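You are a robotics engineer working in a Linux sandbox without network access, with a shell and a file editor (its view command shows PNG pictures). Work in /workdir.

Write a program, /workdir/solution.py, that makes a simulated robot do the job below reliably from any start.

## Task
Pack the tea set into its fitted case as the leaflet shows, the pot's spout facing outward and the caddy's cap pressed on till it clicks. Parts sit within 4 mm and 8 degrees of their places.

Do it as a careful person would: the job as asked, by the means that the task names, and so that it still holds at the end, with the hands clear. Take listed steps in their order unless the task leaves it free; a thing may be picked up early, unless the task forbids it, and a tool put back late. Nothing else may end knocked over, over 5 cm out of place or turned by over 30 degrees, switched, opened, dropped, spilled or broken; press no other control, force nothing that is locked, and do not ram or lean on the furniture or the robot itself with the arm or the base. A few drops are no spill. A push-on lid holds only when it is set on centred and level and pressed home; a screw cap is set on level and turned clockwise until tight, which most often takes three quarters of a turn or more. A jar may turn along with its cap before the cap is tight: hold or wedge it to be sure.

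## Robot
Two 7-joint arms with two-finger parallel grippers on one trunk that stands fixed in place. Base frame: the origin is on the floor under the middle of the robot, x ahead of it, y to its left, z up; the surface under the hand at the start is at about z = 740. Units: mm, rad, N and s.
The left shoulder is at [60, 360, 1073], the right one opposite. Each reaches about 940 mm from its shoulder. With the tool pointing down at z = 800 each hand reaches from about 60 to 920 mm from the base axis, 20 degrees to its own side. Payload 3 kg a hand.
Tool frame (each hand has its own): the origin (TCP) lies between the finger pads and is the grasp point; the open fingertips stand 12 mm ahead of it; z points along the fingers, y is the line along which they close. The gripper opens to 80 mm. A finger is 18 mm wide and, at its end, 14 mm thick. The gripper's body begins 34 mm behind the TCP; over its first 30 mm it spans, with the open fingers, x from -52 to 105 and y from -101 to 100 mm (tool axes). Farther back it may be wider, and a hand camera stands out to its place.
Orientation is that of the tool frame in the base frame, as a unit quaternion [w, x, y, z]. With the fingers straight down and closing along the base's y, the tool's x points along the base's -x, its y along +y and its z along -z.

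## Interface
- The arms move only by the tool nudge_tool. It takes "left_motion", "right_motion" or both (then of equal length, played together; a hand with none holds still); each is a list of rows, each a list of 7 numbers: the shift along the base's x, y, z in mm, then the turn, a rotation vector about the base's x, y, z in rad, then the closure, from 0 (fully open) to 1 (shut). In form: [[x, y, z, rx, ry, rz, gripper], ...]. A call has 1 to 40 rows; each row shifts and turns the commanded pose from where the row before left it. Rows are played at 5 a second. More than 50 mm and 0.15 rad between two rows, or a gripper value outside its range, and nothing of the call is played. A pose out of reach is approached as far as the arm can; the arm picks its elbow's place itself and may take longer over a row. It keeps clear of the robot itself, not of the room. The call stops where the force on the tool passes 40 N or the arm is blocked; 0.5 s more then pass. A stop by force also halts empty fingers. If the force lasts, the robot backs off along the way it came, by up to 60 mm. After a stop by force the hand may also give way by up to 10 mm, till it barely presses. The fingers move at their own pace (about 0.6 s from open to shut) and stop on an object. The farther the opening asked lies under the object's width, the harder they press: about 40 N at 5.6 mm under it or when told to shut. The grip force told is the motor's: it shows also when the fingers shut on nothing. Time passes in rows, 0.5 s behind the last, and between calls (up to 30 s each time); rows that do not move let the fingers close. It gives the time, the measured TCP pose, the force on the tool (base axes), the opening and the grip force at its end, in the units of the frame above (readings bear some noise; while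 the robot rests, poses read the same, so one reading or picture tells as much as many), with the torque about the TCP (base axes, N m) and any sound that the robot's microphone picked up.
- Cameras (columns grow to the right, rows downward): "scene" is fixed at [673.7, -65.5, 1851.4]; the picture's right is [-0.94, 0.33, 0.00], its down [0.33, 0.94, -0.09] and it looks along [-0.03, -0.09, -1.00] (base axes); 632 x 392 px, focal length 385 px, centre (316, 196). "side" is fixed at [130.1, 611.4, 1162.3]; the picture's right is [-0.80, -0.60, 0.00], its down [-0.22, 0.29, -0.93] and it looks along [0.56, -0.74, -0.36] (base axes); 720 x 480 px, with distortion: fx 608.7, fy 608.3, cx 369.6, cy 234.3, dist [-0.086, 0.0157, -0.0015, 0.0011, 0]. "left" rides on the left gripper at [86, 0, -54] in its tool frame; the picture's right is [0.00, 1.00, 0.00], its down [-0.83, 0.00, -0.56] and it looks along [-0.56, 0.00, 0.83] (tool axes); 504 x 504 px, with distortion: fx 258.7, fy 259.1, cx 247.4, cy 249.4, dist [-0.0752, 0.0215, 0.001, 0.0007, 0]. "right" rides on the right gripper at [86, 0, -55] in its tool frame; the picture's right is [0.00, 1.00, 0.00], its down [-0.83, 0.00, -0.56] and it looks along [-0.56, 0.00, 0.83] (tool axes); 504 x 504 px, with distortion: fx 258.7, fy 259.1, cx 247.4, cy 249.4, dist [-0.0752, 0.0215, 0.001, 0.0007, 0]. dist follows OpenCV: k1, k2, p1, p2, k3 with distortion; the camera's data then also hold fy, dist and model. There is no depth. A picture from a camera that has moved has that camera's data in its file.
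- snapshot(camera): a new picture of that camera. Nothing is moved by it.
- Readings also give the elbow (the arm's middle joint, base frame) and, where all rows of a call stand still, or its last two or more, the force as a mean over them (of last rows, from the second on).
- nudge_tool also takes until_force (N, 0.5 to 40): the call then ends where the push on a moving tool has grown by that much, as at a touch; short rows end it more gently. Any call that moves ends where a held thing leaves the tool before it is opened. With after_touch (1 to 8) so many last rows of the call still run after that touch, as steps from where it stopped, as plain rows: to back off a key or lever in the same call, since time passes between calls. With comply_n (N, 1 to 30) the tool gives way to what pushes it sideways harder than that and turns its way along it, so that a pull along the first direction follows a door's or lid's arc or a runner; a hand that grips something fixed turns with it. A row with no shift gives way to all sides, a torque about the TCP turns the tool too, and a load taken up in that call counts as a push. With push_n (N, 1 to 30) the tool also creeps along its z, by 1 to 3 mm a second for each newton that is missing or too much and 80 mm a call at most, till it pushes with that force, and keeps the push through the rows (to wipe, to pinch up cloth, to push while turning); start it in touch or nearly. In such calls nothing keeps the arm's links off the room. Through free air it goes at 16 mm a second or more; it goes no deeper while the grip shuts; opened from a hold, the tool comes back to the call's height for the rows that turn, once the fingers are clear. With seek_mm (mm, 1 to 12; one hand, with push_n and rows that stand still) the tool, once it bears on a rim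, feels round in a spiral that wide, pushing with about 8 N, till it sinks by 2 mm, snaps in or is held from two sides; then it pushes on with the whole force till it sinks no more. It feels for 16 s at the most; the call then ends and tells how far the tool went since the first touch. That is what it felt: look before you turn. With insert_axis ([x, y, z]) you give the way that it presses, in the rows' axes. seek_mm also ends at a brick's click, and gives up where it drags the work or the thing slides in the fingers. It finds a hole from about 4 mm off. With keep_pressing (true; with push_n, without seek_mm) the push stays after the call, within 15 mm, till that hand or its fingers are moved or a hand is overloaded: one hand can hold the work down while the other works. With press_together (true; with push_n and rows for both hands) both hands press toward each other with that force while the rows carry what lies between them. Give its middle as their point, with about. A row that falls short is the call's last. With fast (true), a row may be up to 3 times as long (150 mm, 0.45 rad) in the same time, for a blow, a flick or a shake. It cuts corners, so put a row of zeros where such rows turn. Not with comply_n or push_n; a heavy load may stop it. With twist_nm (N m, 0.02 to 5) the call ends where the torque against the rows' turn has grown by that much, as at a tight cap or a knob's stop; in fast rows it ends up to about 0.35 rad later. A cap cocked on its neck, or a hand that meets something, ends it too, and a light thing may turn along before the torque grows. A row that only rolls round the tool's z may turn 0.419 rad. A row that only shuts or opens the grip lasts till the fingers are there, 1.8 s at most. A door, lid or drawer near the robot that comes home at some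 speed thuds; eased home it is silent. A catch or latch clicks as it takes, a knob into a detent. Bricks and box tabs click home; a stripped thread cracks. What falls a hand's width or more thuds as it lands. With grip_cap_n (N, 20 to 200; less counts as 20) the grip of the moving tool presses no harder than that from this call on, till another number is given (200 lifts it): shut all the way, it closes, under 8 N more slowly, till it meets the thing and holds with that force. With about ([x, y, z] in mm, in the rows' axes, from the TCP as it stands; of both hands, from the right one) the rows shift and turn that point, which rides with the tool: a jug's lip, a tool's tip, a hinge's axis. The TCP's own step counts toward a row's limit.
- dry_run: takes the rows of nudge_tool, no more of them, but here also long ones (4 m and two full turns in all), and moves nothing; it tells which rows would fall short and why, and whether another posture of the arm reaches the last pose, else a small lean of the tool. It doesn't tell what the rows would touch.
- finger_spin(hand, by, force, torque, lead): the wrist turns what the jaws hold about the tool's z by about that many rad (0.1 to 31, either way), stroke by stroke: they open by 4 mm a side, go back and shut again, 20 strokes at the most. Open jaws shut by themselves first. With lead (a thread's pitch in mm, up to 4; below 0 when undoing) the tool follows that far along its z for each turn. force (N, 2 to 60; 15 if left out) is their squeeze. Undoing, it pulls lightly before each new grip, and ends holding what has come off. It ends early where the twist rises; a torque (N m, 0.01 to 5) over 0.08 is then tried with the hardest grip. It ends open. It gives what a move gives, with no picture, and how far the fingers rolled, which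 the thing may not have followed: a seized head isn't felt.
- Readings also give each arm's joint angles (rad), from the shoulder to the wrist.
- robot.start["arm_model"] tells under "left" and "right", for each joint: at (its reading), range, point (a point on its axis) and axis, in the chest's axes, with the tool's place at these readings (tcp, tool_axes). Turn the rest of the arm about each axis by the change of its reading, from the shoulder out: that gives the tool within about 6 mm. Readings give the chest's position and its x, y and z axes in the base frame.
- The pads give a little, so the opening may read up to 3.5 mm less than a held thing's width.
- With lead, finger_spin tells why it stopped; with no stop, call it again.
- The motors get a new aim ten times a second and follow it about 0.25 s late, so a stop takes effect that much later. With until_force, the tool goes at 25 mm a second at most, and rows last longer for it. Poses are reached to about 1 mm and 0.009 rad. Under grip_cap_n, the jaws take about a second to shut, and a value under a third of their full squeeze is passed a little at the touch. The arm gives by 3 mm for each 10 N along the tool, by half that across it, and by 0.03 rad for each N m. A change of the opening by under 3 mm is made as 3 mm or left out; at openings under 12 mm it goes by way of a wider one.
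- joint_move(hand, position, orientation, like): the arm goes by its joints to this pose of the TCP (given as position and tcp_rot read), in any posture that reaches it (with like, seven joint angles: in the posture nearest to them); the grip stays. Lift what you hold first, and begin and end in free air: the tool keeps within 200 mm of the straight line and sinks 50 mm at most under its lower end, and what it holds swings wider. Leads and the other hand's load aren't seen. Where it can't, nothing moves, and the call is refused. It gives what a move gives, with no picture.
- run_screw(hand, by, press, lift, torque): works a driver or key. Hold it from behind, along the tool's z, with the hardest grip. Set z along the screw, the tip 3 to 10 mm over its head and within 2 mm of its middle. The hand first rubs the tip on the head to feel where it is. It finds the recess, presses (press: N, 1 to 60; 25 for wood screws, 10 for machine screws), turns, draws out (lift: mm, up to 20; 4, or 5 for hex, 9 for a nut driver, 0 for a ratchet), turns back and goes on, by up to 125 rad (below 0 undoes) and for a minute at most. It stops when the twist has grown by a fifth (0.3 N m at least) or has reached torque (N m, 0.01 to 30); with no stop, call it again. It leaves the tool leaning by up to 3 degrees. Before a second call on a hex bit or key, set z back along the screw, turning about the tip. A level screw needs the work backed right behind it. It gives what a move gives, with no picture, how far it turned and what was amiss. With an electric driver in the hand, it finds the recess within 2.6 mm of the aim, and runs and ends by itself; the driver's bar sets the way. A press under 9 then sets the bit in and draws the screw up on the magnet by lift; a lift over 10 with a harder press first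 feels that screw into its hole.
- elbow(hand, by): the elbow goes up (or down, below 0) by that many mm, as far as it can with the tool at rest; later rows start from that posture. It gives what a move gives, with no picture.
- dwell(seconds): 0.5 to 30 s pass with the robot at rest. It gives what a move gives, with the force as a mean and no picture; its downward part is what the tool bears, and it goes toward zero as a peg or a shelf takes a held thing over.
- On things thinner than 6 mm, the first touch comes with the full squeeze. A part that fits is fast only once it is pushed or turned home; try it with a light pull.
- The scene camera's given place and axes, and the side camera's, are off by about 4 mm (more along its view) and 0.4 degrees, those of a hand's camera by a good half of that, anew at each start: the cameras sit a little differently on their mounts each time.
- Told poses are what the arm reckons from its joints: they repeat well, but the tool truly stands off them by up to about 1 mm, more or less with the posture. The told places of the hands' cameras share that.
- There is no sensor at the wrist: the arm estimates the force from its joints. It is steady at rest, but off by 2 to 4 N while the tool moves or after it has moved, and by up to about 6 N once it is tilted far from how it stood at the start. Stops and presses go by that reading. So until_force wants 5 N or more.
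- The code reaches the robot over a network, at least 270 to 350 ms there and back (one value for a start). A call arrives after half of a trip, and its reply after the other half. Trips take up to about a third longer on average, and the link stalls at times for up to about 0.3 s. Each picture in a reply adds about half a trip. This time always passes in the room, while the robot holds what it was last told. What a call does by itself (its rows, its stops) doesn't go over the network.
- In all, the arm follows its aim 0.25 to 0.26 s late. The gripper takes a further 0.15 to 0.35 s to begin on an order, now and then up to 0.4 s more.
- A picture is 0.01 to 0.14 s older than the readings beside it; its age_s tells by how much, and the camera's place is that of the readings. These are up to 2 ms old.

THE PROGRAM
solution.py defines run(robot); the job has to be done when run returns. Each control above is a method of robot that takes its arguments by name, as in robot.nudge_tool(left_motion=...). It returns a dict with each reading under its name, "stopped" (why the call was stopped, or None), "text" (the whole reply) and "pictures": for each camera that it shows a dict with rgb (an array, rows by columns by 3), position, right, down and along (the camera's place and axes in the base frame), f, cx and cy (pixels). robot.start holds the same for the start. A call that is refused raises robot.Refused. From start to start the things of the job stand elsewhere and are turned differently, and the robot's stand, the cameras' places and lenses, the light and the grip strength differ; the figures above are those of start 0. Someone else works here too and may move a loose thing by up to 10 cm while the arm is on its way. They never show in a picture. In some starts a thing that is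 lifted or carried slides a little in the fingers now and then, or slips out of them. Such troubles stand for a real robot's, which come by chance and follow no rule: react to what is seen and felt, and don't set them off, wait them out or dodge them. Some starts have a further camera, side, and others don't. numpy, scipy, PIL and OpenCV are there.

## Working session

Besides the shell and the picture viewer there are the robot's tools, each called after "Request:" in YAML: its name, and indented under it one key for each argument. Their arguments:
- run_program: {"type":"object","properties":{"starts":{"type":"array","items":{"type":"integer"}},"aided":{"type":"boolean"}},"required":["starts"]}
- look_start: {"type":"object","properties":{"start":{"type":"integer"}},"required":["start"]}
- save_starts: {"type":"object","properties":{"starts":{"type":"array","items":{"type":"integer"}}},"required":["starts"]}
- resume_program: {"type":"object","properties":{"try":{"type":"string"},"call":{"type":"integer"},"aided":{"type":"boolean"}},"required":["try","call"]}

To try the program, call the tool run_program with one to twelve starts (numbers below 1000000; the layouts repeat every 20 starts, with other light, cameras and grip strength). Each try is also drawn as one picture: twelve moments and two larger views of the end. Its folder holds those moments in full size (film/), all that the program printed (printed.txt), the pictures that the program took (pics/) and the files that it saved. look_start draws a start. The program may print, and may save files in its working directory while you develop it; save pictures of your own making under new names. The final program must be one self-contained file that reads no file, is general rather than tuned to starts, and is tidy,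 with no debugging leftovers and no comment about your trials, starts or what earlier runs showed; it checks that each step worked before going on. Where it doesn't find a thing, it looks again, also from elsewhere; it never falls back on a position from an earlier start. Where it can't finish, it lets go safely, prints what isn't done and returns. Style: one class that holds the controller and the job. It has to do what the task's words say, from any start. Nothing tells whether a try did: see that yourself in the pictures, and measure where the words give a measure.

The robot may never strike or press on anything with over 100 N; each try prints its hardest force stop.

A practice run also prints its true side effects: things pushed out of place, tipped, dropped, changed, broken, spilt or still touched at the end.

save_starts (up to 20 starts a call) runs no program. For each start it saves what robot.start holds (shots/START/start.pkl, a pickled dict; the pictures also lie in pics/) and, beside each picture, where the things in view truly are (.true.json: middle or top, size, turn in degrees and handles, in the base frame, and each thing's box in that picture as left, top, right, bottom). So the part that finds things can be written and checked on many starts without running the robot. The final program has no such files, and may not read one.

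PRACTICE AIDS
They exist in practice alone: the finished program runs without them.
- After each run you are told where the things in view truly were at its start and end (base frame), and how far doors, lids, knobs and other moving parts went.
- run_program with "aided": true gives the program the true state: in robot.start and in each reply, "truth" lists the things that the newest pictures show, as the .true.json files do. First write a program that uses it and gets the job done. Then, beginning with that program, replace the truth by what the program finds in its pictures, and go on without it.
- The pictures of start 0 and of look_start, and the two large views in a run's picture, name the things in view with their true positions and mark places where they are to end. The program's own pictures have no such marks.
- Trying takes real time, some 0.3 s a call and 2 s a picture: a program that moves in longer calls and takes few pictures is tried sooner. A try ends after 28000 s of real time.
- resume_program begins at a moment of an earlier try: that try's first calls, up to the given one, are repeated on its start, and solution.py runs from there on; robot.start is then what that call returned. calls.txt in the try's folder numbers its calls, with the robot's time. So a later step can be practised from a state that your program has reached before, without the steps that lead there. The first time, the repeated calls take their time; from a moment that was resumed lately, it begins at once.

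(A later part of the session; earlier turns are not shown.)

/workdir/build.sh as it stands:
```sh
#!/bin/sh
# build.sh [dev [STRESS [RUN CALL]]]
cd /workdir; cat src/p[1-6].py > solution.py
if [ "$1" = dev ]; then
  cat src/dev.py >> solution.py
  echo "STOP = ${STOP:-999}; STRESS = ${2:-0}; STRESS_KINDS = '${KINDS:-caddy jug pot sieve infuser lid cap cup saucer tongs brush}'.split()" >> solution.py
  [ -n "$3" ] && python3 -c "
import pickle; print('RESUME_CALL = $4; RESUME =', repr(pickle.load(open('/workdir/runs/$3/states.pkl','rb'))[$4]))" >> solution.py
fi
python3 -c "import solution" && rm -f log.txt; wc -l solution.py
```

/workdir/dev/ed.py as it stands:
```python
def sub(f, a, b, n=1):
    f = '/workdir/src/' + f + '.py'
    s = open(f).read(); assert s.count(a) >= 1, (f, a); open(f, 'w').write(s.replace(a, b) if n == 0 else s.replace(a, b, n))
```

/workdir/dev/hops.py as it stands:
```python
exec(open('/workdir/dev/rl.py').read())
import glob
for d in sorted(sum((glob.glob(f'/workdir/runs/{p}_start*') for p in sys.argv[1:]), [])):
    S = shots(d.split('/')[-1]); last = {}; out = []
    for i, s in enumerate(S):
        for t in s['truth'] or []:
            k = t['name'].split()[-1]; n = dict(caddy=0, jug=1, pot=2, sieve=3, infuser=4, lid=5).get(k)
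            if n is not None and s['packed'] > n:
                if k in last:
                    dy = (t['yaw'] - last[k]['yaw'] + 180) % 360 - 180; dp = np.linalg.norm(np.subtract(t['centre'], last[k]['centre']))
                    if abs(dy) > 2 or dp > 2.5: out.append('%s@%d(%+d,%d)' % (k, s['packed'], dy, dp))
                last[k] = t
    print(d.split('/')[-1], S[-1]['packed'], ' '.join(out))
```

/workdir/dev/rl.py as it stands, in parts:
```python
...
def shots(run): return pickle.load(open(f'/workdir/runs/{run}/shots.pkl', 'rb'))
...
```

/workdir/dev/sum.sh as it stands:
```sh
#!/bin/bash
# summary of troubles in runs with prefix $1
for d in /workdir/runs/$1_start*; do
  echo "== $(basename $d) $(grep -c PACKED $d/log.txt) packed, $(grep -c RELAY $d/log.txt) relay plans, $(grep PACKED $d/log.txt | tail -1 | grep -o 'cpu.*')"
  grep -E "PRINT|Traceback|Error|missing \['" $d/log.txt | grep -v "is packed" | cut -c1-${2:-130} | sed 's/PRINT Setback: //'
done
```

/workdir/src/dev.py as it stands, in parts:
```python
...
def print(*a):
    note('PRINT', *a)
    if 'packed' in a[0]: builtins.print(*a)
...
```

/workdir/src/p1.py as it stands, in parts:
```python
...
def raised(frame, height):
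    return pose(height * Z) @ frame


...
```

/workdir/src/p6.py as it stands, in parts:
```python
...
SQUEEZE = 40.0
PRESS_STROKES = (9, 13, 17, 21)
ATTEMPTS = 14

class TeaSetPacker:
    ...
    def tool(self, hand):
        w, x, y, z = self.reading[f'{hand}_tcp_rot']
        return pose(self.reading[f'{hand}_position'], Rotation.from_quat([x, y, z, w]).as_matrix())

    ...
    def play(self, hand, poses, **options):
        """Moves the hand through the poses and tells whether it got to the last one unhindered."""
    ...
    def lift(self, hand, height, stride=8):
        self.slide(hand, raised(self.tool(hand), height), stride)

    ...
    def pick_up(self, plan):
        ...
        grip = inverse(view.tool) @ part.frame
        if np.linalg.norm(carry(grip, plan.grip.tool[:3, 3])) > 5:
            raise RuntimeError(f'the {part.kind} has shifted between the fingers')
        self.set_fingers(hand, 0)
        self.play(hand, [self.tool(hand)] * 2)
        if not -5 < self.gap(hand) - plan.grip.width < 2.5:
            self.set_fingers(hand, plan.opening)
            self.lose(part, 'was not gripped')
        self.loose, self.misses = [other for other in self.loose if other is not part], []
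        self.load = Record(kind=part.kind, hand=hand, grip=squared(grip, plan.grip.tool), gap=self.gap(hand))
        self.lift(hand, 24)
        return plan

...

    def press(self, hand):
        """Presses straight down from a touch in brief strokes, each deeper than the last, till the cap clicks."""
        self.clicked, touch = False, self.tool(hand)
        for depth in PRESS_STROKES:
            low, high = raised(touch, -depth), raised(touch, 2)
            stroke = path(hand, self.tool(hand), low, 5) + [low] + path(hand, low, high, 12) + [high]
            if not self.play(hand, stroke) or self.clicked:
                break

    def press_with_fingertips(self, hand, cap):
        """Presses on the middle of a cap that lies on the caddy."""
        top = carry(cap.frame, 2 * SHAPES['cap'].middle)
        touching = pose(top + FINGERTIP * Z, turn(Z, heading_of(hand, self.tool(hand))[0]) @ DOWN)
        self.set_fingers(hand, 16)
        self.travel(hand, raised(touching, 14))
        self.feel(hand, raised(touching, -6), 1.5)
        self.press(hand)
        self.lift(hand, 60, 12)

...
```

```bash
cd /workdir && cat > /tmp/e.py <<'EOF'
exec(open('/workdir/dev/ed.py').read())
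sub('p6', 'PRESS_STROKES = (9, 13, 17, 21)\n', 'HARDEST_PRESS = 34.0\n')
s = open('/workdir/src/p6.py').read()
a = s.index('    def press(self, hand):'); b = s.index('    def press_with_fingertips')
s = s[:a] + '''    def press(self, hand):
        """Presses straight down from a touch, a little harder each time, till the cap clicks; then eases off."""
        depth = 0
        while not self.clicked and depth < 26 and self.reading[f'{hand}_wrist_force'][2] < HARDEST_PRESS:
            if not self.play(hand, [raised(self.tool(hand), -1)]):
                return
            depth += 1
        self.lift(hand, depth)

''' + s[b:]
open('/workdir/src/p6.py', 'w').write(s)
sub('p6', "        self.loose, self.misses = [other for other in self.loose if other is not part], []\n", "        self.loose, self.misses, self.clicked = [other for other in self.loose if other is not part], [], False\n")
EOF
python3 /tmp/e.py && ./build.sh dev
```

```text
1851 solution.py
```

Request:
run_program:
  starts: [1,2,4,7,8,10,14,17]
  aided: true

```text
start 1: the program ran to its end; ended at 1851 s after 1008 calls; force stops 0; side effects: none; picture: runs/016_start1/film.png
truly, at the start (base frame, mm): small clay pot middle [660.0, 295.0, 775.0], turned -82.0 degrees; steel infuser middle [692.0, 448.0, 768.0], turned -95.0 degrees; clay pot lid middle [578.0, 250.0, 761.0], turned -90.0 degrees; pale green serving jug middle [665.0, -155.0, 778.0], turned -90.0 degrees; bamboo sieve middle [580.0, -364.0, 760.0], turned 3.0 degrees; blue tea caddy middle [662.0, -349.0, 779.0], turned 147.0 degrees; pale green tasting cup middle [575.0, 340.0, 767.0], turned -90.0 degrees; pale green tasting cup middle [610.0, 421.0, 767.0], turned -176.0 degrees; pale green tasting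 cup middle [580.0, -155.0, 767.0], turned -90.0 degrees; pale green tasting cup middle [585.0, -240.0, 767.0], turned -90.0 degrees; square bamboo saucer middle [495.0, 255.0, 753.0], turned -96.0 degrees; square bamboo saucer middle [490.0, 340.0, 753.0], turned -92.0 degrees; square bamboo saucer middle [497.0, 449.0, 753.0], turned -166.0 degrees; square bamboo saucer middle [495.0, -155.0, 753.0], turned -84.0 degrees; bamboo tongs middle [367.0, -333.0, 747.0], turned -107.0 degrees; bamboo pot brush middle [472.0, -280.0, 756.0], turned -90.0 degrees
truly, at the end (base frame, mm): small clay pot middle [625.0, 124.0, 785.0], turned -90.0 degrees; steel infuser middle [625.0, 123.0, 800.0], turned -100.0 degrees; clay pot lid middle [625.0, 123.0, 824.0], turned -92.0 degrees; pale green serving jug middle [625.0, 21.0, 788.0], turned -81.0 degrees; bamboo sieve middle [626.0, 22.0, 815.0], turned 9.0 degrees; blue tea caddy middle [625.0, -50.0, 789.0], turned 143.0 degrees; pale green tasting cup middle [554.0, 151.0, 777.0], turned -91.0 degrees; pale green tasting cup middle [554.0, 151.0, 787.0], turned 172.0 degrees; pale green tasting cup middle [554.0, 86.0, 777.0], turned -87.0 degrees; pale green tasting cup middle [554.0, 87.0, 787.0], turned -83.0 degrees; square bamboo saucer middle [554.0, -18.0, 787.0], turned 0.0 degrees; square bamboo saucer middle [554.0, -19.0, 771.0], turned -90.0 degrees; square bamboo saucer middle [554.0, -18.0, 763.0], turned 180.0 degrees; square bamboo saucer middle [554.0, -19.0, 779.0], turned -180.0 degrees; bamboo tongs middle [497.0, 116.0, 788.0], turned -90.0 degrees; bamboo pot brush middle [498.0, -20.0, 782.0], turned -89.0 degrees
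The tea set is packed, but the last look at it failed.

start 2: the program ran to its end; ended at 1566 s after 776 calls; force stops 0; side effects: none; picture: runs/016_start2/film.png
truly, at the start (base frame, mm): small clay pot middle [660.0, 245.0, 775.0], turned -82.0 degrees; steel infuser middle [709.0, 369.0, 768.0], turned -139.0 degrees; clay pot lid middle [578.0, 200.0, 761.0], turned -90.0 degrees; pale green serving jug middle [683.0, -223.0, 778.0], turned 92.0 degrees; bamboo sieve middle [585.0, -375.0, 760.0], turned -90.0 degrees; blue tea caddy middle [671.0, -412.0, 779.0], turned -108.0 degrees; pale green tasting cup middle [575.0, 290.0, 767.0], turned -90.0 degrees; pale green tasting cup middle [583.0, 393.0, 767.0], turned 119.0 degrees; pale green tasting cup middle [580.0, -205.0, 767.0], turned -90.0 degrees; pale green tasting cup middle [585.0, -290.0, 767.0], turned -90.0 degrees; square bamboo saucer middle [495.0, 205.0, 753.0], turned -96.0 degrees; square bamboo saucer middle [490.0, 290.0, 753.0], turned -92.0 degrees; square bamboo saucer middle [378.0, 400.0, 744.0], turned 3.0 degrees; square bamboo saucer middle [495.0, -205.0, 753.0], turned -84.0 degrees; bamboo tongs middle [371.0, -355.0, 747.0], turned -79.0 degrees; bamboo pot brush middle [472.0, -330.0, 756.0], turned -90.0 degrees
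truly, at the end (base frame, mm): small clay pot middle [625.0, 73.0, 785.0], turned -90.0 degrees; steel infuser middle [625.0, 73.0, 800.0], turned -163.0 degrees; clay pot lid middle [625.0, 72.0, 824.0], turned -92.0 degrees; pale green serving jug middle [625.0, -27.0, 788.0], turned -90.0 degrees; bamboo sieve middle [625.0, -27.0, 815.0], turned -54.0 degrees; blue tea caddy middle [625.0, -99.0, 789.0], turned -100.0 degrees; pale green tasting cup middle [554.0, 101.0, 777.0], turned -95.0 degrees; pale green tasting cup middle [554.0, 101.0, 787.0], turned 112.0 degrees; pale green tasting cup middle [554.0, 36.0, 777.0], turned -74.0 degrees; pale green tasting cup middle [554.0, 36.0, 787.0], turned -85.0 degrees; square bamboo saucer middle [553.0, -68.0, 779.0], turned 0.0 degrees; square bamboo saucer middle [555.0, -69.0, 771.0], turned -90.0 degrees; square bamboo saucer middle [554.0, -68.0, 787.0], turned 0.0 degrees; square bamboo saucer middle [554.0, -68.0, 763.0], turned 180.0 degrees; bamboo tongs middle [497.0, 69.0, 782.0], turned -91.0 degrees; bamboo pot brush middle [498.0, -69.0, 782.0], turned -90.0 degrees
The tea set is packed.

start 4: the program ran to its end; ended at 1478 s after 850 calls; force stops 0; side effects: none; picture: runs/016_start4/film.png
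truly, at the start (base frame, mm): small clay pot middle [710.0, 145.0, 775.0], turned -82.0 degrees; steel infuser middle [739.0, 292.0, 768.0], turned 103.0 degrees; clay pot lid middle [628.0, 100.0, 761.0], turned -90.0 degrees; pale green serving jug middle [715.0, -305.0, 778.0], turned -90.0 degrees; bamboo sieve middle [635.0, -475.0, 760.0], turned -90.0 degrees; blue tea caddy middle [716.0, -538.0, 775.0], turned -72.0 degrees; pale green tasting cup middle [625.0, 190.0, 767.0], turned -90.0 degrees; pale green tasting cup middle [635.0, 313.0, 767.0], turned 111.0 degrees; pale green tasting cup middle [630.0, -305.0, 767.0], turned -90.0 degrees; pale green tasting cup middle [580.0, -376.0, 767.0], turned 177.0 degrees; square bamboo saucer middle [545.0, 105.0, 753.0], turned -96.0 degrees; square bamboo saucer middle [349.0, 259.0, 744.0], turned 166.0 degrees; square bamboo saucer middle [545.0, 275.0, 753.0], turned -88.0 degrees; square bamboo saucer middle [545.0, -305.0, 753.0], turned -84.0 degrees; bamboo tongs middle [595.0, -602.0, 747.0], turned 142.0 degrees; bamboo pot brush middle [522.0, -430.0, 756.0], turned -90.0 degrees
truly, at the end (base frame, mm): small clay pot middle [675.0, -27.0, 785.0], turned -90.0 degrees; steel infuser middle [675.0, -27.0, 800.0], turned 98.0 degrees; clay pot lid middle [675.0, -28.0, 824.0], turned -93.0 degrees; pale green serving jug middle [674.0, -128.0, 788.0], turned -90.0 degrees; bamboo sieve middle [673.0, -128.0, 815.0], turned -76.0 degrees; blue tea caddy middle [676.0, -200.0, 789.0], turned -84.0 degrees; pale green tasting cup middle [604.0, 1.0, 777.0], turned -91.0 degrees; pale green tasting cup middle [604.0, -65.0, 787.0], turned 108.0 degrees; pale green tasting cup middle [603.0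, 2.0, 787.0], turned -83.0 degrees; pale green tasting cup middle [604.0, -64.0, 777.0], turned 179.0 degrees; square bamboo saucer middle [603.0, -168.0, 771.0], turned -180.0 degrees; square bamboo saucer middle [603.0, -168.0, 787.0], turned 90.0 degrees; square bamboo saucer middle [603.0, -168.0, 779.0], turned -90.0 degrees; square bamboo saucer middle [603.0, -167.0, 763.0], turned 180.0 degrees; bamboo tongs middle [545.0, -31.0, 782.0], turned -89.0 degrees; bamboo pot brush middle [547.0, -166.0, 788.0], turned -91.0 degrees
Not packed: brush.

start 7: the program ran to its end; ended at 1305 s after 684 calls; force stops 0; side effects: none; picture: runs/016_start7/film.png
truly, at the start (base frame, mm): small clay pot middle [678.0, 174.0, 775.0], turned 81.0 degrees; steel infuser middle [682.0, 405.0, 759.0], turned 10.0 degrees; clay pot lid middle [578.0, 150.0, 761.0], turned -90.0 degrees; pale green serving jug middle [665.0, -255.0, 778.0], turned -90.0 degrees; bamboo sieve middle [585.0, -425.0, 760.0], turned -90.0 degrees; blue tea caddy middle [670.0, -425.0, 779.0], turned -90.0 degrees; pale green tasting cup middle [575.0, 240.0, 767.0], turned -90.0 degrees; pale green tasting cup middle [585.0, 325.0, 767.0], turned -90.0 degrees; pale green tasting cup middle [580.0, -255.0, 767.0], turned -90.0 degrees; pale green tasting cup middle [585.0, -340.0, 767.0], turned -90.0 degrees; square bamboo saucer middle [495.0, 155.0, 753.0], turned -96.0 degrees; square bamboo saucer middle [490.0, 240.0, 753.0], turned -92.0 degrees; square bamboo saucer middle [469.0, 348.0, 753.0], turned 137.0 degrees; square bamboo saucer middle [495.0, -255.0, 753.0], turned -84.0 degrees; bamboo tongs middle [515.0, -381.0, 756.0], turned -90.0 degrees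; bamboo pot brush middle [472.0, -380.0, 756.0], turned -90.0 degrees
truly, at the end (base frame, mm): small clay pot middle [626.0, 23.0, 785.0], turned -90.0 degrees; steel infuser middle [627.0, 24.0, 800.0], turned 67.0 degrees; clay pot lid middle [628.0, 24.0, 824.0], turned -90.0 degrees; pale green serving jug middle [625.0, -78.0, 788.0], turned -91.0 degrees; bamboo sieve middle [624.0, -78.0, 815.0], turned -91.0 degrees; blue tea caddy middle [626.0, -151.0, 789.0], turned -84.0 degrees; pale green tasting cup middle [555.0, 52.0, 777.0], turned -93.0 degrees; pale green tasting cup middle [555.0, 51.0, 787.0], turned -93.0 degrees; pale green tasting cup middle [554.0, -14.0, 777.0], turned -95.0 degrees; pale green tasting cup middle [553.0, -15.0, 787.0], turned -79.0 degrees; square bamboo saucer middle [554.0, -118.0, 763.0], turned 180.0 degrees; square bamboo saucer middle [555.0, -118.0, 779.0], turned -90.0 degrees; square bamboo saucer middle [554.0, -118.0, 771.0], turned 180.0 degrees; square bamboo saucer middle [553.0, -118.0, 787.0], turned -180.0 degrees; bamboo tongs middle [498.0, 19.0, 782.0], turned -93.0 degrees; bamboo pot brush middle [498.0, -121.0, 782.0], turned -90.0 degrees
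The tea set is packed.

start 8: the program ran to its end; ended at 1357 s after 762 calls; force stops 0; side effects: none; picture: runs/016_start8/film.png
truly, at the start (base frame, mm): small clay pot middle [750.0, 253.0, 775.0], turned 69.0 degrees; steel infuser middle [734.0, 387.0, 768.0], turned 124.0 degrees; clay pot lid middle [628.0, 200.0, 761.0], turned -90.0 degrees; pale green serving jug middle [715.0, -205.0, 778.0], turned -90.0 degrees; bamboo sieve middle [635.0, -375.0, 760.0], turned -90.0 degrees; blue tea caddy middle [740.0, -391.0, 779.0], turned -69.0 degrees; pale green tasting cup middle [625.0, 290.0, 767.0], turned -90.0 degrees; pale green tasting cup middle [635.0, 375.0, 767.0], turned -90.0 degrees; pale green tasting cup middle [630.0, -205.0, 767.0], turned -90.0 degrees; pale green tasting cup middle [635.0, -290.0, 767.0], turned -90.0 degrees; square bamboo saucer middle [545.0, 205.0, 753.0], turned -96.0 degrees; square bamboo saucer middle [540.0, 290.0, 753.0], turned -92.0 degrees; square bamboo saucer middle [511.0, 391.0, 753.0], turned -104.0 degrees; square bamboo saucer middle [545.0, -205.0, 753.0], turned -84.0 degrees; bamboo tongs middle [561.0, -451.0, 753.0], turned 94.0 degrees; bamboo pot brush middle [522.0, -330.0, 756.0], turned -90.0 degrees
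truly, at the end (base frame, mm): small clay pot middle [676.0, 73.0, 785.0], turned -91.0 degrees; steel infuser middle [676.0, 73.0, 800.0], turned 128.0 degrees; clay pot lid middle [677.0, 72.0, 824.0], turned -91.0 degrees; pale green serving jug middle [675.0, -27.0, 788.0], turned -90.0 degrees; bamboo sieve middle [674.0, -27.0, 815.0], turned -91.0 degrees; blue tea caddy middle [675.0, -100.0, 789.0], turned -62.0 degrees; pale green tasting cup middle [605.0, 35.0, 777.0], turned -95.0 degrees; pale green tasting cup middle [605.0, 102.0, 777.0], turned -91.0 degrees; pale green tasting cup middle [604.0, 102.0, 787.0], turned -75.0 degrees; pale green tasting cup middle [606.0, 35.0, 787.0], turned -86.0 degrees; square bamboo saucer middle [604.0, -69.0, 787.0], turned -1.0 degrees; square bamboo saucer middle [604.0, -68.0, 779.0], turned -90.0 degrees; square bamboo saucer middle [603.0, -68.0, 771.0], turned -90.0 degrees; square bamboo saucer middle [604.0, -68.0, 763.0], turned 180.0 degrees; bamboo tongs middle [547.0, 69.0, 782.0], turned -90.0 degrees; bamboo pot brush middle [547.0, -70.0, 782.0], turned -91.0 degrees
The tea set is packed.

start 10: the program ran to its end; ended at 1451 s after 781 calls; force stops 0; side effects: none; picture: runs/016_start10/film.png
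truly, at the start (base frame, mm): small clay pot middle [660.0, 295.0, 775.0], turned -82.0 degrees; steel infuser middle [746.0, 442.0, 759.0], turned 88.0 degrees; clay pot lid middle [578.0, 250.0, 761.0], turned -90.0 degrees; pale green serving jug middle [665.0, -155.0, 778.0], turned -90.0 degrees; bamboo sieve middle [599.0, -358.0, 760.0], turned -166.0 degrees; blue tea caddy middle [670.0, -325.0, 779.0], turned -90.0 degrees; pale green tasting cup middle [575.0, 340.0, 767.0], turned -90.0 degrees; pale green tasting cup middle [576.0, 450.0, 767.0], turned 152.0 degrees; pale green tasting cup middle [580.0, -155.0, 767.0], turned -90.0 degrees; pale green tasting cup middle [603.0, -234.0, 767.0], turned -2.0 degrees; square bamboo saucer middle [495.0, 255.0, 753.0], turned -96.0 degrees; square bamboo saucer middle [490.0, 340.0, 753.0], turned -92.0 degrees; square bamboo saucer middle [428.0, 434.0, 749.0], turned 71.0 degrees; square bamboo saucer middle [495.0, -155.0, 753.0], turned -84.0 degrees; bamboo tongs middle [515.0, -281.0, 756.0], turned -90.0 degrees; bamboo pot brush middle [472.0, -280.0, 756.0], turned -90.0 degrees
truly, at the end (base frame, mm): small clay pot middle [626.0, 124.0, 785.0], turned -89.0 degrees; steel infuser middle [626.0, 123.0, 800.0], turned 90.0 degrees; clay pot lid middle [627.0, 123.0, 824.0], turned -90.0 degrees; pale green serving jug middle [626.0, 23.0, 788.0], turned -94.0 degrees; bamboo sieve middle [621.0, 19.0, 823.0], turned -149.0 degrees; blue tea caddy middle [626.0, -49.0, 789.0], turned -90.0 degrees; pale green tasting cup middle [555.0, 151.0, 777.0], turned -94.0 degrees; pale green tasting cup middle [555.0, 86.0, 787.0], turned -5.0 degrees; pale green tasting cup middle [555.0, 86.0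, 777.0], turned -81.0 degrees; pale green tasting cup middle [556.0, 151.0, 787.0], turned 14.0 degrees; square bamboo saucer middle [554.0, -18.0, 779.0], turned -90.0 degrees; square bamboo saucer middle [554.0, -18.0, 787.0], turned 0.0 degrees; square bamboo saucer middle [555.0, -18.0, 771.0], turned 90.0 degrees; square bamboo saucer middle [554.0, -18.0, 763.0], turned 179.0 degrees; bamboo tongs middle [497.0, 118.0, 782.0], turned -90.0 degrees; bamboo pot brush middle [497.0, -19.0, 782.0], turned -90.0 degrees
The tea set is packed.

start 14: the program ran to its end; ended at 1613 s after 832 calls; force stops 0; side effects: none; picture: runs/016_start14/film.png
truly, at the start (base frame, mm): small clay pot middle [660.0, 145.0, 775.0], turned -82.0 degrees; steel infuser middle [655.0, 242.0, 768.0], turned 122.0 degrees; clay pot lid middle [578.0, 100.0, 761.0], turned -90.0 degrees; pale green serving jug middle [665.0, -305.0, 778.0], turned -90.0 degrees; bamboo sieve middle [592.0, -511.0, 760.0], turned -9.0 degrees; blue tea caddy middle [670.0, -475.0, 779.0], turned -90.0 degrees; pale green tasting cup middle [575.0, 190.0, 767.0], turned -90.0 degrees; pale green tasting cup middle [546.0, 355.0, 759.0], turned 1.0 degrees; pale green tasting cup middle [580.0, -305.0, 767.0], turned -90.0 degrees; pale green tasting cup middle [585.0, -390.0, 767.0], turned -90.0 degrees; square bamboo saucer middle [495.0, 105.0, 753.0], turned -96.0 degrees; square bamboo saucer middle [490.0, 190.0, 753.0], turned -92.0 degrees; square bamboo saucer middle [347.0, 266.0, 744.0], turned 1.0 degrees; square bamboo saucer middle [495.0, -305.0, 753.0], turned -84.0 degrees; bamboo tongs middle [515.0, -431.0, 756.0], turned -90.0 degrees; bamboo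 pot brush middle [472.0, -430.0, 756.0], turned -90.0 degrees
truly, at the end (base frame, mm): small clay pot middle [626.0, -27.0, 785.0], turned -90.0 degrees; steel infuser middle [627.0, -27.0, 800.0], turned 114.0 degrees; clay pot lid middle [628.0, -27.0, 824.0], turned -89.0 degrees; pale green serving jug middle [625.0, -128.0, 788.0], turned -84.0 degrees; bamboo sieve middle [624.0, -128.0, 815.0], turned -152.0 degrees; blue tea caddy middle [626.0, -200.0, 789.0], turned -93.0 degrees; pale green tasting cup middle [555.0, 1.0, 777.0], turned -88.0 degrees; pale green tasting cup middle [555.0, -65.0, 787.0], turned -176.0 degrees; pale green tasting cup middle [554.0, -65.0, 777.0], turned -86.0 degrees; pale green tasting cup middle [555.0, 2.0, 787.0], turned -71.0 degrees; square bamboo saucer middle [554.0, -167.0, 763.0], turned 180.0 degrees; square bamboo saucer middle [518.0, -16.0, 799.0], turned -125.0 degrees; square bamboo saucer middle [347.0, 266.0, 744.0], turned 1.0 degrees; square bamboo saucer middle [554.0, -168.0, 771.0], turned 180.0 degrees; bamboo tongs middle [515.0, -430.0, 756.0], turned -90.0 degrees; bamboo pot brush middle [472.0, -430.0, 756.0], turned -90.0 degrees
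Not packed: saucer, saucer, tongs, brush.

start 17: the program ran to its end; ended at 1084 s after 589 calls; force stops 0; side effects: none; picture: runs/016_start17/film.png
truly, at the start (base frame, mm): small clay pot middle [687.0, 235.0, 775.0], turned -7.0 degrees; steel infuser middle [677.0, 320.0, 768.0], turned 124.0 degrees; clay pot lid middle [578.0, 200.0, 761.0], turned -90.0 degrees; pale green serving jug middle [680.0, -223.0, 778.0], turned 10.0 degrees; bamboo sieve middle [585.0, -375.0, 760.0], turned -90.0 degrees; blue tea caddy middle [695.0, -410.0, 779.0], turned 66.0 degrees; pale green tasting cup middle [575.0, 290.0, 767.0], turned -90.0 degrees; pale green tasting cup middle [595.0, 364.0, 767.0], turned 178.0 degrees; pale green tasting cup middle [580.0, -205.0, 767.0], turned -90.0 degrees; pale green tasting cup middle [571.0, -286.0, 767.0], turned -103.0 degrees; square bamboo saucer middle [495.0, 205.0, 753.0], turned -96.0 degrees; square bamboo saucer middle [490.0, 290.0, 753.0], turned -92.0 degrees; square bamboo saucer middle [426.0, 391.0, 749.0], turned 22.0 degrees; square bamboo saucer middle [495.0, -205.0, 753.0], turned -84.0 degrees; bamboo tongs middle [515.0, -331.0, 756.0], turned -90.0 degrees; bamboo pot brush middle [472.0, -330.0, 756.0], turned -90.0 degrees
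truly, at the end (base frame, mm): small clay pot middle [625.0, 74.0, 785.0], turned -90.0 degrees; steel infuser middle [624.0, 74.0, 800.0], turned 116.0 degrees; clay pot lid middle [625.0, 73.0, 824.0], turned -94.0 degrees; pale green serving jug middle [625.0, -27.0, 788.0], turned -111.0 degrees; bamboo sieve middle [626.0, -27.0, 815.0], turned -117.0 degrees; blue tea caddy middle [627.0, -100.0, 789.0], turned 53.0 degrees; pale green tasting cup middle [555.0, 103.0, 777.0], turned -82.0 degrees; pale green tasting cup middle [555.0, 104.0, 787.0], turned 171.0 degrees; pale green tasting cup middle [554.0, 37.0, 777.0], turned -81.0 degrees; pale green tasting cup middle [554.0, 37.0, 787.0], turned -102.0 degrees; square bamboo saucer middle [554.0, -68.0, 779.0], turned 0.0 degrees; square bamboo saucer middle [554.0, -68.0, 771.0], turned -90.0 degrees; square bamboo saucer middle [555.0, -69.0, 787.0], turned 0.0 degrees; square bamboo saucer middle [555.0, -68.0, 763.0], turned -180.0 degrees; bamboo tongs middle [498.0, 68.0, 782.0], turned -90.0 degrees; bamboo pot brush middle [498.0, -70.0, 782.0], turned -90.0 degrees
The tea set is packed.
```

```bash
cd /workdir && dev/sum.sh 016; python3 dev/hops.py 016; grep -h -E "snap|pressed" runs/016_*/log.txt | cut -c1-140
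```

```text
== 016_start1 31 packed, 2 relay plans, cpu 120
1139.0 the tongs does not go into its place.
1235.3 the tongs does not sit right.
1235.3 the tongs can not be moved from where it seems to lie.
1339.6 PRINT The tongs no longer sits right.
1378.0 PRINT The tongs no longer sits right.
1416.0 PRINT The tongs no longer sits right.
1454.3 PRINT The tongs no longer sits right.
1492.4 PRINT The tongs no longer sits right.
1530.4 PRINT The tongs no longer sits right.
1568.7 PRINT The tongs no longer sits right.
1607.4 PRINT The tongs no longer sits right.
1645.4 PRINT The tongs no longer sits right.
1683.6 PRINT The tongs no longer sits right.
1721.7 PRINT The tongs no longer sits right.
1759.6 PRINT The tongs no longer sits right.
1797.5 PRINT The tongs no longer sits right.
1835.3 PRINT The tongs no longer sits right.
== 016_start10 17 packed, 8 relay plans, cpu 149
 744.5 the cup slipped out of the fingers.
 947.9 the saucer slipped out of the fingers.
1062.2 the saucer slipped out of the fingers.
1262.2 the saucer has shifted between the fingers.
== 016_start14 14 packed, 14 relay plans, cpu 169
 515.4 PRINT The sieve no longer sits right.
1334.8 the saucer slipped out of the fingers.
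1347.5 the saucer can not be moved from where it seems to lie.
1382.0 the left hand has no way to move the saucer.
1382.0 the saucer can not be moved from where it seems to lie.
1423.6 the left hand has no way to move the saucer.
1423.6 the saucer can not be moved from where it seems to lie.
1464.8 the left hand has no way to move the saucer.
1464.8 the saucer can not be moved from where it seems to lie.
1488.4 the saucer can not be moved from where it seems to lie.
1521.4 the left hand has no way to move the saucer.
1521.4 the saucer can not be moved from where it seems to lie.
1563.4 the left hand has no way to move the saucer.
1563.4 the saucer can not be moved from where it seems to lie.
1605.2 the left hand has no way to move the saucer.
1613.0 PRINT Not packed: saucer, saucer, tongs, brush.
== 016_start17 17 packed, 0 relay plans, cpu 93
== 016_start2 18 packed, 6 relay plans, cpu 149
 370.6 the sieve is not where it was.
 629.5 PRINT The sieve no longer sits right.
== 016_start4 26 packed, 0 relay plans, cpu 112
 151.5 the caddy has shifted between the fingers.
 174.2 the caddy is not where it was.
1156.0 the brush does not sit right.
1156.0 the brush can not be moved from where it seems to lie.
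1185.1 PRINT The brush no longer sits right.
1213.5 PRINT The brush no longer sits right.
1242.3 PRINT The brush no longer sits right.
1270.8 PRINT The brush no longer sits right.
1299.3 PRINT The brush no longer sits right.
1327.9 PRINT The brush no longer sits right.
1338.8 the brush does not sit right.
1338.8 the brush can not be moved from where it seems to lie.
1349.1 the brush does not sit right.
1349.1 the brush can not be moved from where it seems to lie.
1377.3 PRINT The brush no longer sits right.
1405.6 PRINT The brush no longer sits right.
1434.3 PRINT The brush no longer sits right.
1462.7 PRINT The brush no longer sits right.
1473.4 the brush does not sit right.
1478.0 PRINT Not packed: brush.
== 016_start7 17 packed, 2 relay plans, cpu 117
1065.8 the tongs is not where it was.
1214.1 the brush does not sit right.
1236.7 the brush has shifted between the fingers.
1255.5 the left hand has no way to move the brush.
1255.5 the brush can not be moved from where it seems to lie.
== 016_start8 17 packed, 0 relay plans, cpu 113
 367.7 the pot does not go into its place.
 501.4 the sieve is not where it was.
1185.7 the tongs is not where it was.
016_start1 16 jug@6(+9,2) sieve@6(+4,1)
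016_start10 17 sieve@6(+20,1) caddy@6(-4,2) sieve@7(+9,1) sieve@9(-17,10)
016_start14 13 sieve@6(-18,11) caddy@6(-3,1) jug@6(+8,0) sieve@6(-37,265) sieve@6(-4,22) sieve@6(-133,30) sieve@6(+77,93) sieve@6(-100,58) sieve@6(+61,69) sieve@6(-129,53) sieve@6(+148,48) sieve@6(-4,336) sieve@6(+0,12) sieve@6(+0,16) sieve@7(-9,1) sieve@9(+3,2)
016_start17 17 jug@3(-24,0) jug@6(+3,1) sieve@6(+5,1) sieve@10(-6,2)
016_start2 17 sieve@4(+5,2) sieve@4(-3,2) sieve@6(-31,11) sieve@6(-179,258) sieve@6(-3,41) sieve@6(-99,43) sieve@6(-8,47) sieve@6(-4,293) sieve@6(+1,11) sieve@6(+0,16)
016_start4 16 sieve@5(-1,2) sieve@6(+13,0)
016_start7 17 sieve@6(-3,1)
016_start8 17 
 510.3    stop 277 right None [626.6, -50.1, 822.0] [-5.9, -2.0, 20.9] gap 44.0 ['heard: snap']
 513.1   pressed True [0.1, 0.9, 0.6]
 570.7    stop 318 right None [626.4, -48.8, 819.3] [-1.9, -2.8, 14.8] gap 44.2 ['heard: snap']
 573.2   pressed True [1.4, -0.7, -1.1]
 488.1    stop 276 right None [627.1, -198.8, 821.7] [-7.3, -1.1, 18.7] gap 44.3 ['heard: snap']
 490.7   pressed True [-0.3, -0.4, -0.8]
 491.3    stop 270 right None [626.4, -100.1, 821.5] [-5.6, -2.9, 19.0] gap 44.0 ['heard: snap']
 493.7   pressed True [0.5, 0.6, 3.9]
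 594.7    stop 314 right None [625.5, -99.6, 823.7] [-4.5, -6.5, 17.4] gap 44.1 ['heard: snap']
 597.5   pressed True [0.1, -1.5, 2.0]
 579.8    stop 327 right None [674.2, -200.0, 824.5] [-6.6, 0.2, 18.4] gap 43.8 ['heard: snap']
 582.5   pressed True [0.8, 1.4, 0.4]
 587.9    stop 307 right None [625.8, -149.6, 819.2] [-4.3, -2.3, 16.6] gap 44.2 ['heard: snap']
 590.5   pressed True [1.5, 0.6, 3.0]
 714.3    stop 420 right None [675.2, -99.4, 824.5] [-5.0, -1.8, 17.1] gap 43.9 ['heard: snap']
 716.8   pressed True [0.1, 0.8, 0.9]
```

```bash
cd /workdir && awk '/plan 1 jug/,/PACKED 4/' runs/016_start17/log.txt | cut -c1-190; cat > /tmp/t.py <<'EOF'
exec(open('/workdir/dev/rl.py').read())
S = shots('016_start17'); last=None
for i, s in enumerate(S[:110]):
    T = [(t['name'][-4:], t['centre'], t['yaw']) for t in s['truth'] or [] if t['name'].endswith(('jug',))]
    if T and T != last: print(i, s['t'], s['call'], T); last = T
EOF
python3 /tmp/t.py
```

```text
 169.2 plan 1 jug right direct c2.1 lean 0 0 tilt 0 0 w50 open 66 head 191 90 call 92
 179.0   study #36 True [ 680.1 -223.3  748.1] t0.0 y10 s0.66 e0.78 | truth d[ 0.1 -0.3 -0.9] t0 y10.0
 179.0 plan 1 jug right direct c2.1 lean 0 0 tilt 0 0 w50 open 66 head 190 90 call 98
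 187.3   study #37 True [ 680.1 -223.2  748.1] t0.1 y10 s0.66 e0.80 | truth d[ 0.  -0.2 -0.9] t0 y10.0
 192.6   study #38 True [ 680.4 -223.   748.4] t0.1 y8 s0.71 e0.82 | truth d[ 0.4 -0.1 -0.6] t0 y10.0
 195.1   gap 48.9
 206.2   load #39 [ 0.7  0.1 -0.4  0.   0.4 -0.3] e0.84 gap 48.9 err [ -0.    0.8 -41.8   0.3   0.2  -0.7]
 206.2   case #39 True [-0.   0.1 -0.1  0.  -0.  -0. ]
 208.7   load #40 [ 0.4 -0.  -0.2 -0.   0.1 -0.2] e0.84 gap 48.9 err [  0.3   0.5 -31.5   0.    0.3   0.1]
 208.7   case #40 True [ 0.  -0.2 -0.1  0.  -0.  -0. ]
 215.2   release [ 0.6  0.   1.4 -0.3  0.2 -0.2] [-1.8, -2.0, 4.5] call 114
 233.6   case #41 True [ 0.2  0.1  0.   0.  -0.   0. ]
 233.6   inplace #41 1 True True e0.84 c0.79 s0.82 mm765 [ 52.4 -27.1 -27.5] t0.1 y-90
 233.6 PACKED 2 jug [ 52.4 -27.1 -27.5] t0.1 y-90 | truth d[-0.2 -0.1 -0.5] t0 y-90.0 cpu 44
 233.6 -- attempt at call 126
 239.4 plan 2 pot left direct c2.2 lean 0 0 tilt 0 0 w59 open 75 head -7 -90 call 128
 248.7   study #45 True [686.6 235.  748.1] t0.0 y174 s0.75 e0.78 | truth d[-0.4  0.  -0.9] t0 y-6.0
 248.7 plan 2 pot left direct c2.2 lean 0 0 tilt 0 0 w59 open 75 head -6 -90 call 134
 256.0   study #46 True [686.6 235.1 748.1] t0.1 y174 s0.80 e0.83 | truth d[-0.4  0.1 -0.9] t0 y-6.0
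 261.2   study #47 True [686.7 235.3 747.9] t0.1 y173 s0.79 e0.86 | truth d[-0.3  0.3 -1.1] t0 y-6.0
 263.6   gap 58.6
 271.2   load #48 [ 0.6  0.4 -0.3  0.   0.4  0.1] e0.82 gap 58.6 err [  0.5   0.4 -42.5  -0.5   0.3  -0.2]
 271.2   case #48 True [-0.7 -0.2  0.   0.  -0.  -0.1]
 273.8   load #49 [ 0.2  0.1 -0.  -0.   0.1 -0.1] e0.84 gap 58.6 err [  0.9   0.3 -31.5  -0.2   0.2   0.1]
 273.8   case #49 True [ 0.2  0.1  0.   0.  -0.  -0. ]
 275.7   load #50 [ 0.   0.  -0.  -0.   0.  -0.1] e0.84 gap 58.6 err [  0.3   0.6 -31.3  -0.2   0.3   0.1]
 275.7   case #50 True [-0.2 -0.1  0.1  0.  -0.  -0. ]
 282.0   release [ 0.4  0.4  1.  -0.1  0.3  0. ] [-1.5, 2.6, 5.9] call 151
 298.6   case #51 True [ 0.4  0.4  0.   0.  -0.   0.1]
 298.6   inplace #51 2 True True e0.76 c0.63 s0.65 mm1163 [ 50.7  74.5 -28. ] t0.4 y89
 298.6 PACKED 3 pot [ 50.7  74.5 -28. ] t0.4 y89 | truth d[-0.2  0.5 -0.9] t0 y-90.0 cpu 46
 298.6 -- attempt at call 162
 304.1 plan 3 sieve right direct c2.2 lean 0 0 tilt 0 0 w54 open 70 head 46 45 call 164
 312.0   study #54 True [ 585.3 -375.2  748.5] t0.0 y2 s0.83 e0.86 | truth d[ 0.3 -0.2 -0.5] t0 y-90.0
 312.0 plan 3 sieve right direct c2.2 lean 0 0 tilt 0 0 w54 open 70 head 47 45 call 168
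 319.9   study #55 True [ 584.9 -375.2  748.3] t0.0 y3 s0.86 e0.90 | truth d[-0.1 -0.2 -0.7] t0 y-90.0
 325.0   study #56 True [ 584.6 -375.3  748.6] t0.0 y2 s0.88 e0.92 | truth d[-0.4 -0.3 -0.4] t0 y-90.0
 327.4   gap 52.9
 336.9   load #57 [-0.1  0.1  0.1  0.1  0.  -0. ] e0.85 gap 52.9 err [  0.5  -0.1 -26.5   0.3  -0.2   0.4]
 336.9   case #57 True [ 0.3 -0.2 -0.2  0.  -0.   0. ]
 339.4   load #58 [-0.  -0.   0.   0.1  0.   0. ] e0.85 gap 52.9 err [  0.   -0.1 -17.2  -0.2  -0.2   0. ]
 339.4   case #58 True [-0.  -0.1 -0.   0.  -0.  -0. ]
 344.4   release [ 0.1  0.3  1.4  0.3  0.1 -0. ] [1.3, -2.1, 1.7] call 184
 351.2   case #59 True [-0.   0.3 -0.1  0.  -0.   0. ]
 351.2   inplace #59 3 True True e0.84 c0.92 s0.81 mm374 [ 52.1 -28.3  18.1] t0.2 y-0
 351.2 PACKED 4 sieve [ 52.1 -28.3  18.1] t0.2 y-0 | truth d[ 0.5 -0.  -0.2] t0 y-116.0 cpu 48
0 5.6 4 [(' jug', [680.0, -223.0, 778.0], 10.0)]
39 206.2 110 [(' jug', [625.0, -28.0, 829.0], -89.0)]
40 208.7 112 [(' jug', [625.0, -27.0, 819.0], -90.0)]
41 222.8 119 [(' jug', [626.0, -27.0, 788.0], -90.0)]
59 351.2 189 [(' jug', [626.0, -27.0, 788.0], -114.0)]
78 502.3 277 [(' jug', [625.0, -28.0, 788.0], -111.0)]
105 724.9 386 [(' jug', [625.0, -27.0, 788.0], -111.0)]
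```

```bash
cd /workdir && awk '/plan 6 cap/,/no longer/' runs/016_start14/log.txt | cut -c1-190; sed -n 255,282p runs/016_start14/calls.txt | cut -c1-170
```

```text
 443.1 plan 6 cap right direct c4.3 lean 0 0 tilt 0 0 w45 open 61 head 15 30 call 247
 449.8   study #76 True [ 669.8 -389.5  749.5] t0.0 y2 s0.82 e0.88 
 449.8 plan 6 cap right direct c4.3 lean 0 0 tilt 0 0 w45 open 61 head 17 30 call 251
 457.0   study #77 True [ 669.6 -389.5  749.4] t0.0 y1 s0.82 e0.89 
 462.3   study #78 True [ 669.6 -389.8  749.1] t0.0 y0 s0.83 e0.91 
 464.8   gap 44.3
 471.7   load #79 [ 0.2 -0.1  0.   0.   0.2 -0. ] e0.94 gap 44.3 err [  1.    0.8 -26.3  -0.1  -0.3  -0.1]
 471.7   case #79 True [ 0.1  0.4 -0.1  0.   0.   0.1]
 474.3   load #80 [-0.  -0.  -0.1  0.   0.1 -0. ] e0.96 gap 44.3 err [ -0.3   0.3 -15.8   0.5  -0.3  -0. ]
 474.3   case #80 True [ 0.  -0.  -0.1  0.   0.  -0. ]
 476.4    stop 266 right stopped in row 10 (right hand): the force on the tool changed by as much as was asked; the commanded pose now lies on the row's line, as far along as the tool got [6
 488.1    stop 276 right None [627.1, -198.8, 821.7] [-7.3, -1.1, 18.7] gap 44.3 ['heard: snap']
 490.7   pressed True [-0.3, -0.4, -0.8]
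 492.1   release [ 0.6  0.   0.7  0.1 -0.1  0. ] [-2.1, -2.4, 1.7] call 278
 498.8   case #81 True [ 0.3  0.2  0.1  0.  -0.   0.1]
 498.8   inplace #81 6 True True e0.73 c0.98 s0.68 mm178 [  51.7 -100.3   20.6] t0.7 y15
 498.8 PACKED 7 cap [  51.7 -100.3   20.6] t0.7 y15  cpu 54
 498.8 -- attempt at call 283
 515.4   case #82 True [-0.2 -0.3  0.   0.   0.   0.1]
 515.4   inplace #82 3 False True e0.34 c0.53 s0.26 mm981 [ 53.5 -27.4  16.6] t1.7 y0
 515.4 PRINT The sieve no longer sits right.
255 459.0 s nudge_tool
256 462.3 s nudge_tool
257 462.6 s snapshot
258 464.8 s nudge_tool
259 465.9 s nudge_tool
260 467.7 s nudge_tool
261 471.7 s nudge_tool
262 472.0 s snapshot
263 474.3 s nudge_tool
264 474.6 s snapshot
265 476.4 s nudge_tool
266 479.2 s nudge_tool
267 480.2 s nudge_tool
268 481.2 s nudge_tool
269 482.1 s nudge_tool
270 483.1 s nudge_tool
271 484.1 s nudge_tool
272 485.1 s nudge_tool
273 486.1 s nudge_tool
274 487.1 s nudge_tool
275 488.1 s nudge_tool
276 489.1 s nudge_tool
277 490.7 s nudge_tool
278 492.1 s nudge_tool
279 493.4 s nudge_tool
280 494.4 s nudge_tool
281 497.0 s nudge_tool
282 498.8 s nudge_tool
```

```bash
cd /workdir && cat > dev/press_head.py <<'EOF'
import numpy as np
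def rows(*dz, g=1): return [[0, 0, d, 0, 0, 0, g] if np.isscalar(d) else [*d, 0, 0, 0, g] for d in dz]
def show(robot, tag, r):
    s = robot.snapshot(camera='right')
    T = {t['name'].split()[-1]: (*[int(x) for x in t['centre']], t['tilt'], int(t['yaw'])) for t in s['truth']}
    print(tag, 'SNAP' if 'snap' in r['text'] else '', r['right_position'], r['right_wrist_force'], 'S', T.get('sieve'), 'J', T.get('jug'), 'C', T.get('caddy'))
EOF
cat dev/press_head.py > solution.py; cat >> solution.py <<'EOF'
def run(robot):
    r = robot.start; show(robot, 'start', r)
    print([t['name'] for t in robot.snapshot(camera='right')['truth']])
    for k in range(14):
        r = robot.nudge_tool(right_motion=rows(-1)); show(robot, 'step', r)
        if 'snap' in r['text']: break
    r = robot.nudge_tool(right_motion=rows(5, 5, 0, 0)); show(robot, 'off', r)
    r = robot.nudge_tool(right_motion=rows(0, 0, g=0.39)); show(robot, 'open', r)
    r = robot.nudge_tool(right_motion=rows(*[5]*6, g=0.39)); show(robot, 'up', r)
EOF
```

```text
(no output)
```

Request:
resume_program:
  try: "016_start14"
  call: 266
  aided: true

```text
start 14: the program ran to its end; ended at 501 s after 28 calls; force stops 0; side effects: none; picture: runs/017_start14/film.png
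truly, at the start (base frame, mm): small clay pot middle [660.0, 145.0, 775.0], turned -82.0 degrees; steel infuser middle [655.0, 242.0, 768.0], turned 122.0 degrees; clay pot lid middle [578.0, 100.0, 761.0], turned -90.0 degrees; pale green serving jug middle [665.0, -305.0, 778.0], turned -90.0 degrees; bamboo sieve middle [592.0, -511.0, 760.0], turned -9.0 degrees; blue tea caddy middle [670.0, -475.0, 779.0], turned -90.0 degrees; pale green tasting cup middle [575.0, 190.0, 767.0], turned -90.0 degrees; pale green tasting cup middle [546.0, 355.0, 759.0], turned 1.0 degrees; pale green tasting cup middle [580.0, -305.0, 767.0], turned -90.0 degrees; pale green tasting cup middle [585.0, -390.0, 767.0], turned -90.0 degrees; square bamboo saucer middle [495.0, 105.0, 753.0], turned -96.0 degrees; square bamboo saucer middle [490.0, 190.0, 753.0], turned -92.0 degrees; square bamboo saucer middle [347.0, 266.0, 744.0], turned 1.0 degrees; square bamboo saucer middle [495.0, -305.0, 753.0], turned -84.0 degrees; bamboo tongs middle [515.0, -431.0, 756.0], turned -90.0 degrees; bamboo pot brush middle [472.0, -430.0, 756.0], turned -90.0 degrees
truly, at the end (base frame, mm): small clay pot middle [626.0, -26.0, 785.0], turned -90.0 degrees; steel infuser middle [627.0, -26.0, 800.0], turned 114.0 degrees; clay pot lid middle [628.0, -27.0, 824.0], turned -89.0 degrees; pale green serving jug middle [626.0, -127.0, 788.0], turned -90.0 degrees; bamboo sieve middle [627.0, -127.0, 815.0], turned -9.0 degrees; blue tea caddy middle [626.0, -201.0, 789.0], turned -91.0 degrees; pale green tasting cup middle [575.0, 190.0, 767.0], turned -90.0 degrees; pale green tasting cup middle [546.0, 355.0, 759.0], turned 1.0 degrees; pale green tasting cup middle [580.0, -305.0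, 767.0], turned -90.0 degrees; pale green tasting cup middle [585.0, -390.0, 767.0], turned -90.0 degrees; square bamboo saucer middle [495.0, 105.0, 753.0], turned -96.0 degrees; square bamboo saucer middle [490.0, 190.0, 753.0], turned -92.0 degrees; square bamboo saucer middle [347.0, 266.0, 744.0], turned 1.0 degrees; square bamboo saucer middle [495.0, -305.0, 753.0], turned -84.0 degrees; bamboo tongs middle [515.0, -430.0, 756.0], turned -90.0 degrees; bamboo pot brush middle [472.0, -430.0, 756.0], turned -90.0 degrees
start  [626.8, -199.3, 823.2] [0.3, -0.6, 1.0] S (626, -127, 815, 0, -9) J (625, -127, 788, 0, -90) C (626, -200, 789, 0, -91)
['small clay pot', 'steel infuser', 'clay pot lid', 'pale green serving jug', 'bamboo sieve', 'blue tea caddy', 'pale green tasting cup', 'pale green tasting cup', 'pale green tasting cup', 'pale green tasting cup', 'square bamboo saucer', 'square bamboo saucer', 'square bamboo saucer', 'square bamboo saucer', 'bamboo tongs', 'bamboo pot brush']
step  [626.9, -199.1, 823.1] [0.1, -0.5, 3.0] S (626, -127, 815, 0, -9) J (625, -127, 788, 0, -90) C (626, -200, 789, 0, -91)
step  [626.9, -199.1, 823.0] [-0.6, -0.8, 5.4] S (626, -127, 815, 0, -9) J (625, -127, 788, 0, -90) C (626, -200, 789, 0, -91)
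step  [626.9, -199.0, 823.0] [-1.6, -1.0, 7.5] S (626, -127, 815, 0, -9) J (625, -127, 788, 0, -90) C (626, -200, 789, 0, -91)
step  [626.9, -199.0, 822.9] [-2.4, -1.3, 9.4] S (626, -127, 815, 0, -9) J (626, -127, 788, 0, -90) C (626, -200, 789, 0, -91)
step  [627.0, -198.9, 822.9] [-3.2, -1.5, 11.7] S (626, -127, 815, 0, -9) J (626, -127, 788, 0, -90) C (626, -200, 789, 0, -91)
step  [627.1, -198.8, 822.8] [-4.1, -1.7, 13.6] S (627, -127, 815, 0, -9) J (626, -127, 788, 0, -90) C (626, -200, 789, 0, -91)
step  [627.1, -198.6, 822.9] [-5.0, -2.0, 15.7] S (627, -127, 815, 0, -9) J (626, -127, 788, 0, -90) C (626, -200, 789, 0, -91)
step  [627.2, -198.6, 822.8] [-5.7, -0.4, 17.4] S (627, -127, 815, 0, -9) J (626, -127, 788, 0, -90) C (627, -200, 789, 0, -91)
step  [627.3, -198.5, 822.7] [-6.7, -2.4, 19.4] S (627, -127, 815, 0, -9) J (626, -127, 788, 0, -90) C (627, -199, 789, 0, -91)
step SNAP [627.1, -198.4, 821.7] [-8.5, -0.4, 18.4] S (627, -127, 815, 0, -9) J (626, -127, 788, 0, -90) C (627, -199, 789, 0, -91)
off  [627.3, -199.5, 822.6] [0.2, -0.6, -1.7] S (627, -127, 815, 0, -9) J (626, -127, 788, 0, -90) C (627, -200, 790, 0, -91)
open  [627.4, -199.5, 822.8] [0.7, -0.9, -1.5] S (627, -127, 815, 0, -9) J (626, -127, 788, 0, -90) C (626, -201, 789, 0, -91)
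up  [627.0, -199.2, 852.7] [0.5, 0.1, -0.3] S (627, -127, 815, 0, -9) J (626, -127, 788, 0, -90) C (626, -201, 789, 0, -91)
```

```bash
cd /workdir && cat dev/press_head.py > solution.py; cat >> solution.py <<'EOF'
def run(robot):
    r = robot.start
    print([(t['name'][-5:], t['centre'], t['tilt'], t['yaw']) for t in r.get('truth') or [] if t['name'].endswith(('jug', 'sieve'))])
    show(robot, 'start', r); show(robot, 'start', r)
EOF
```

```text
(no output)
```

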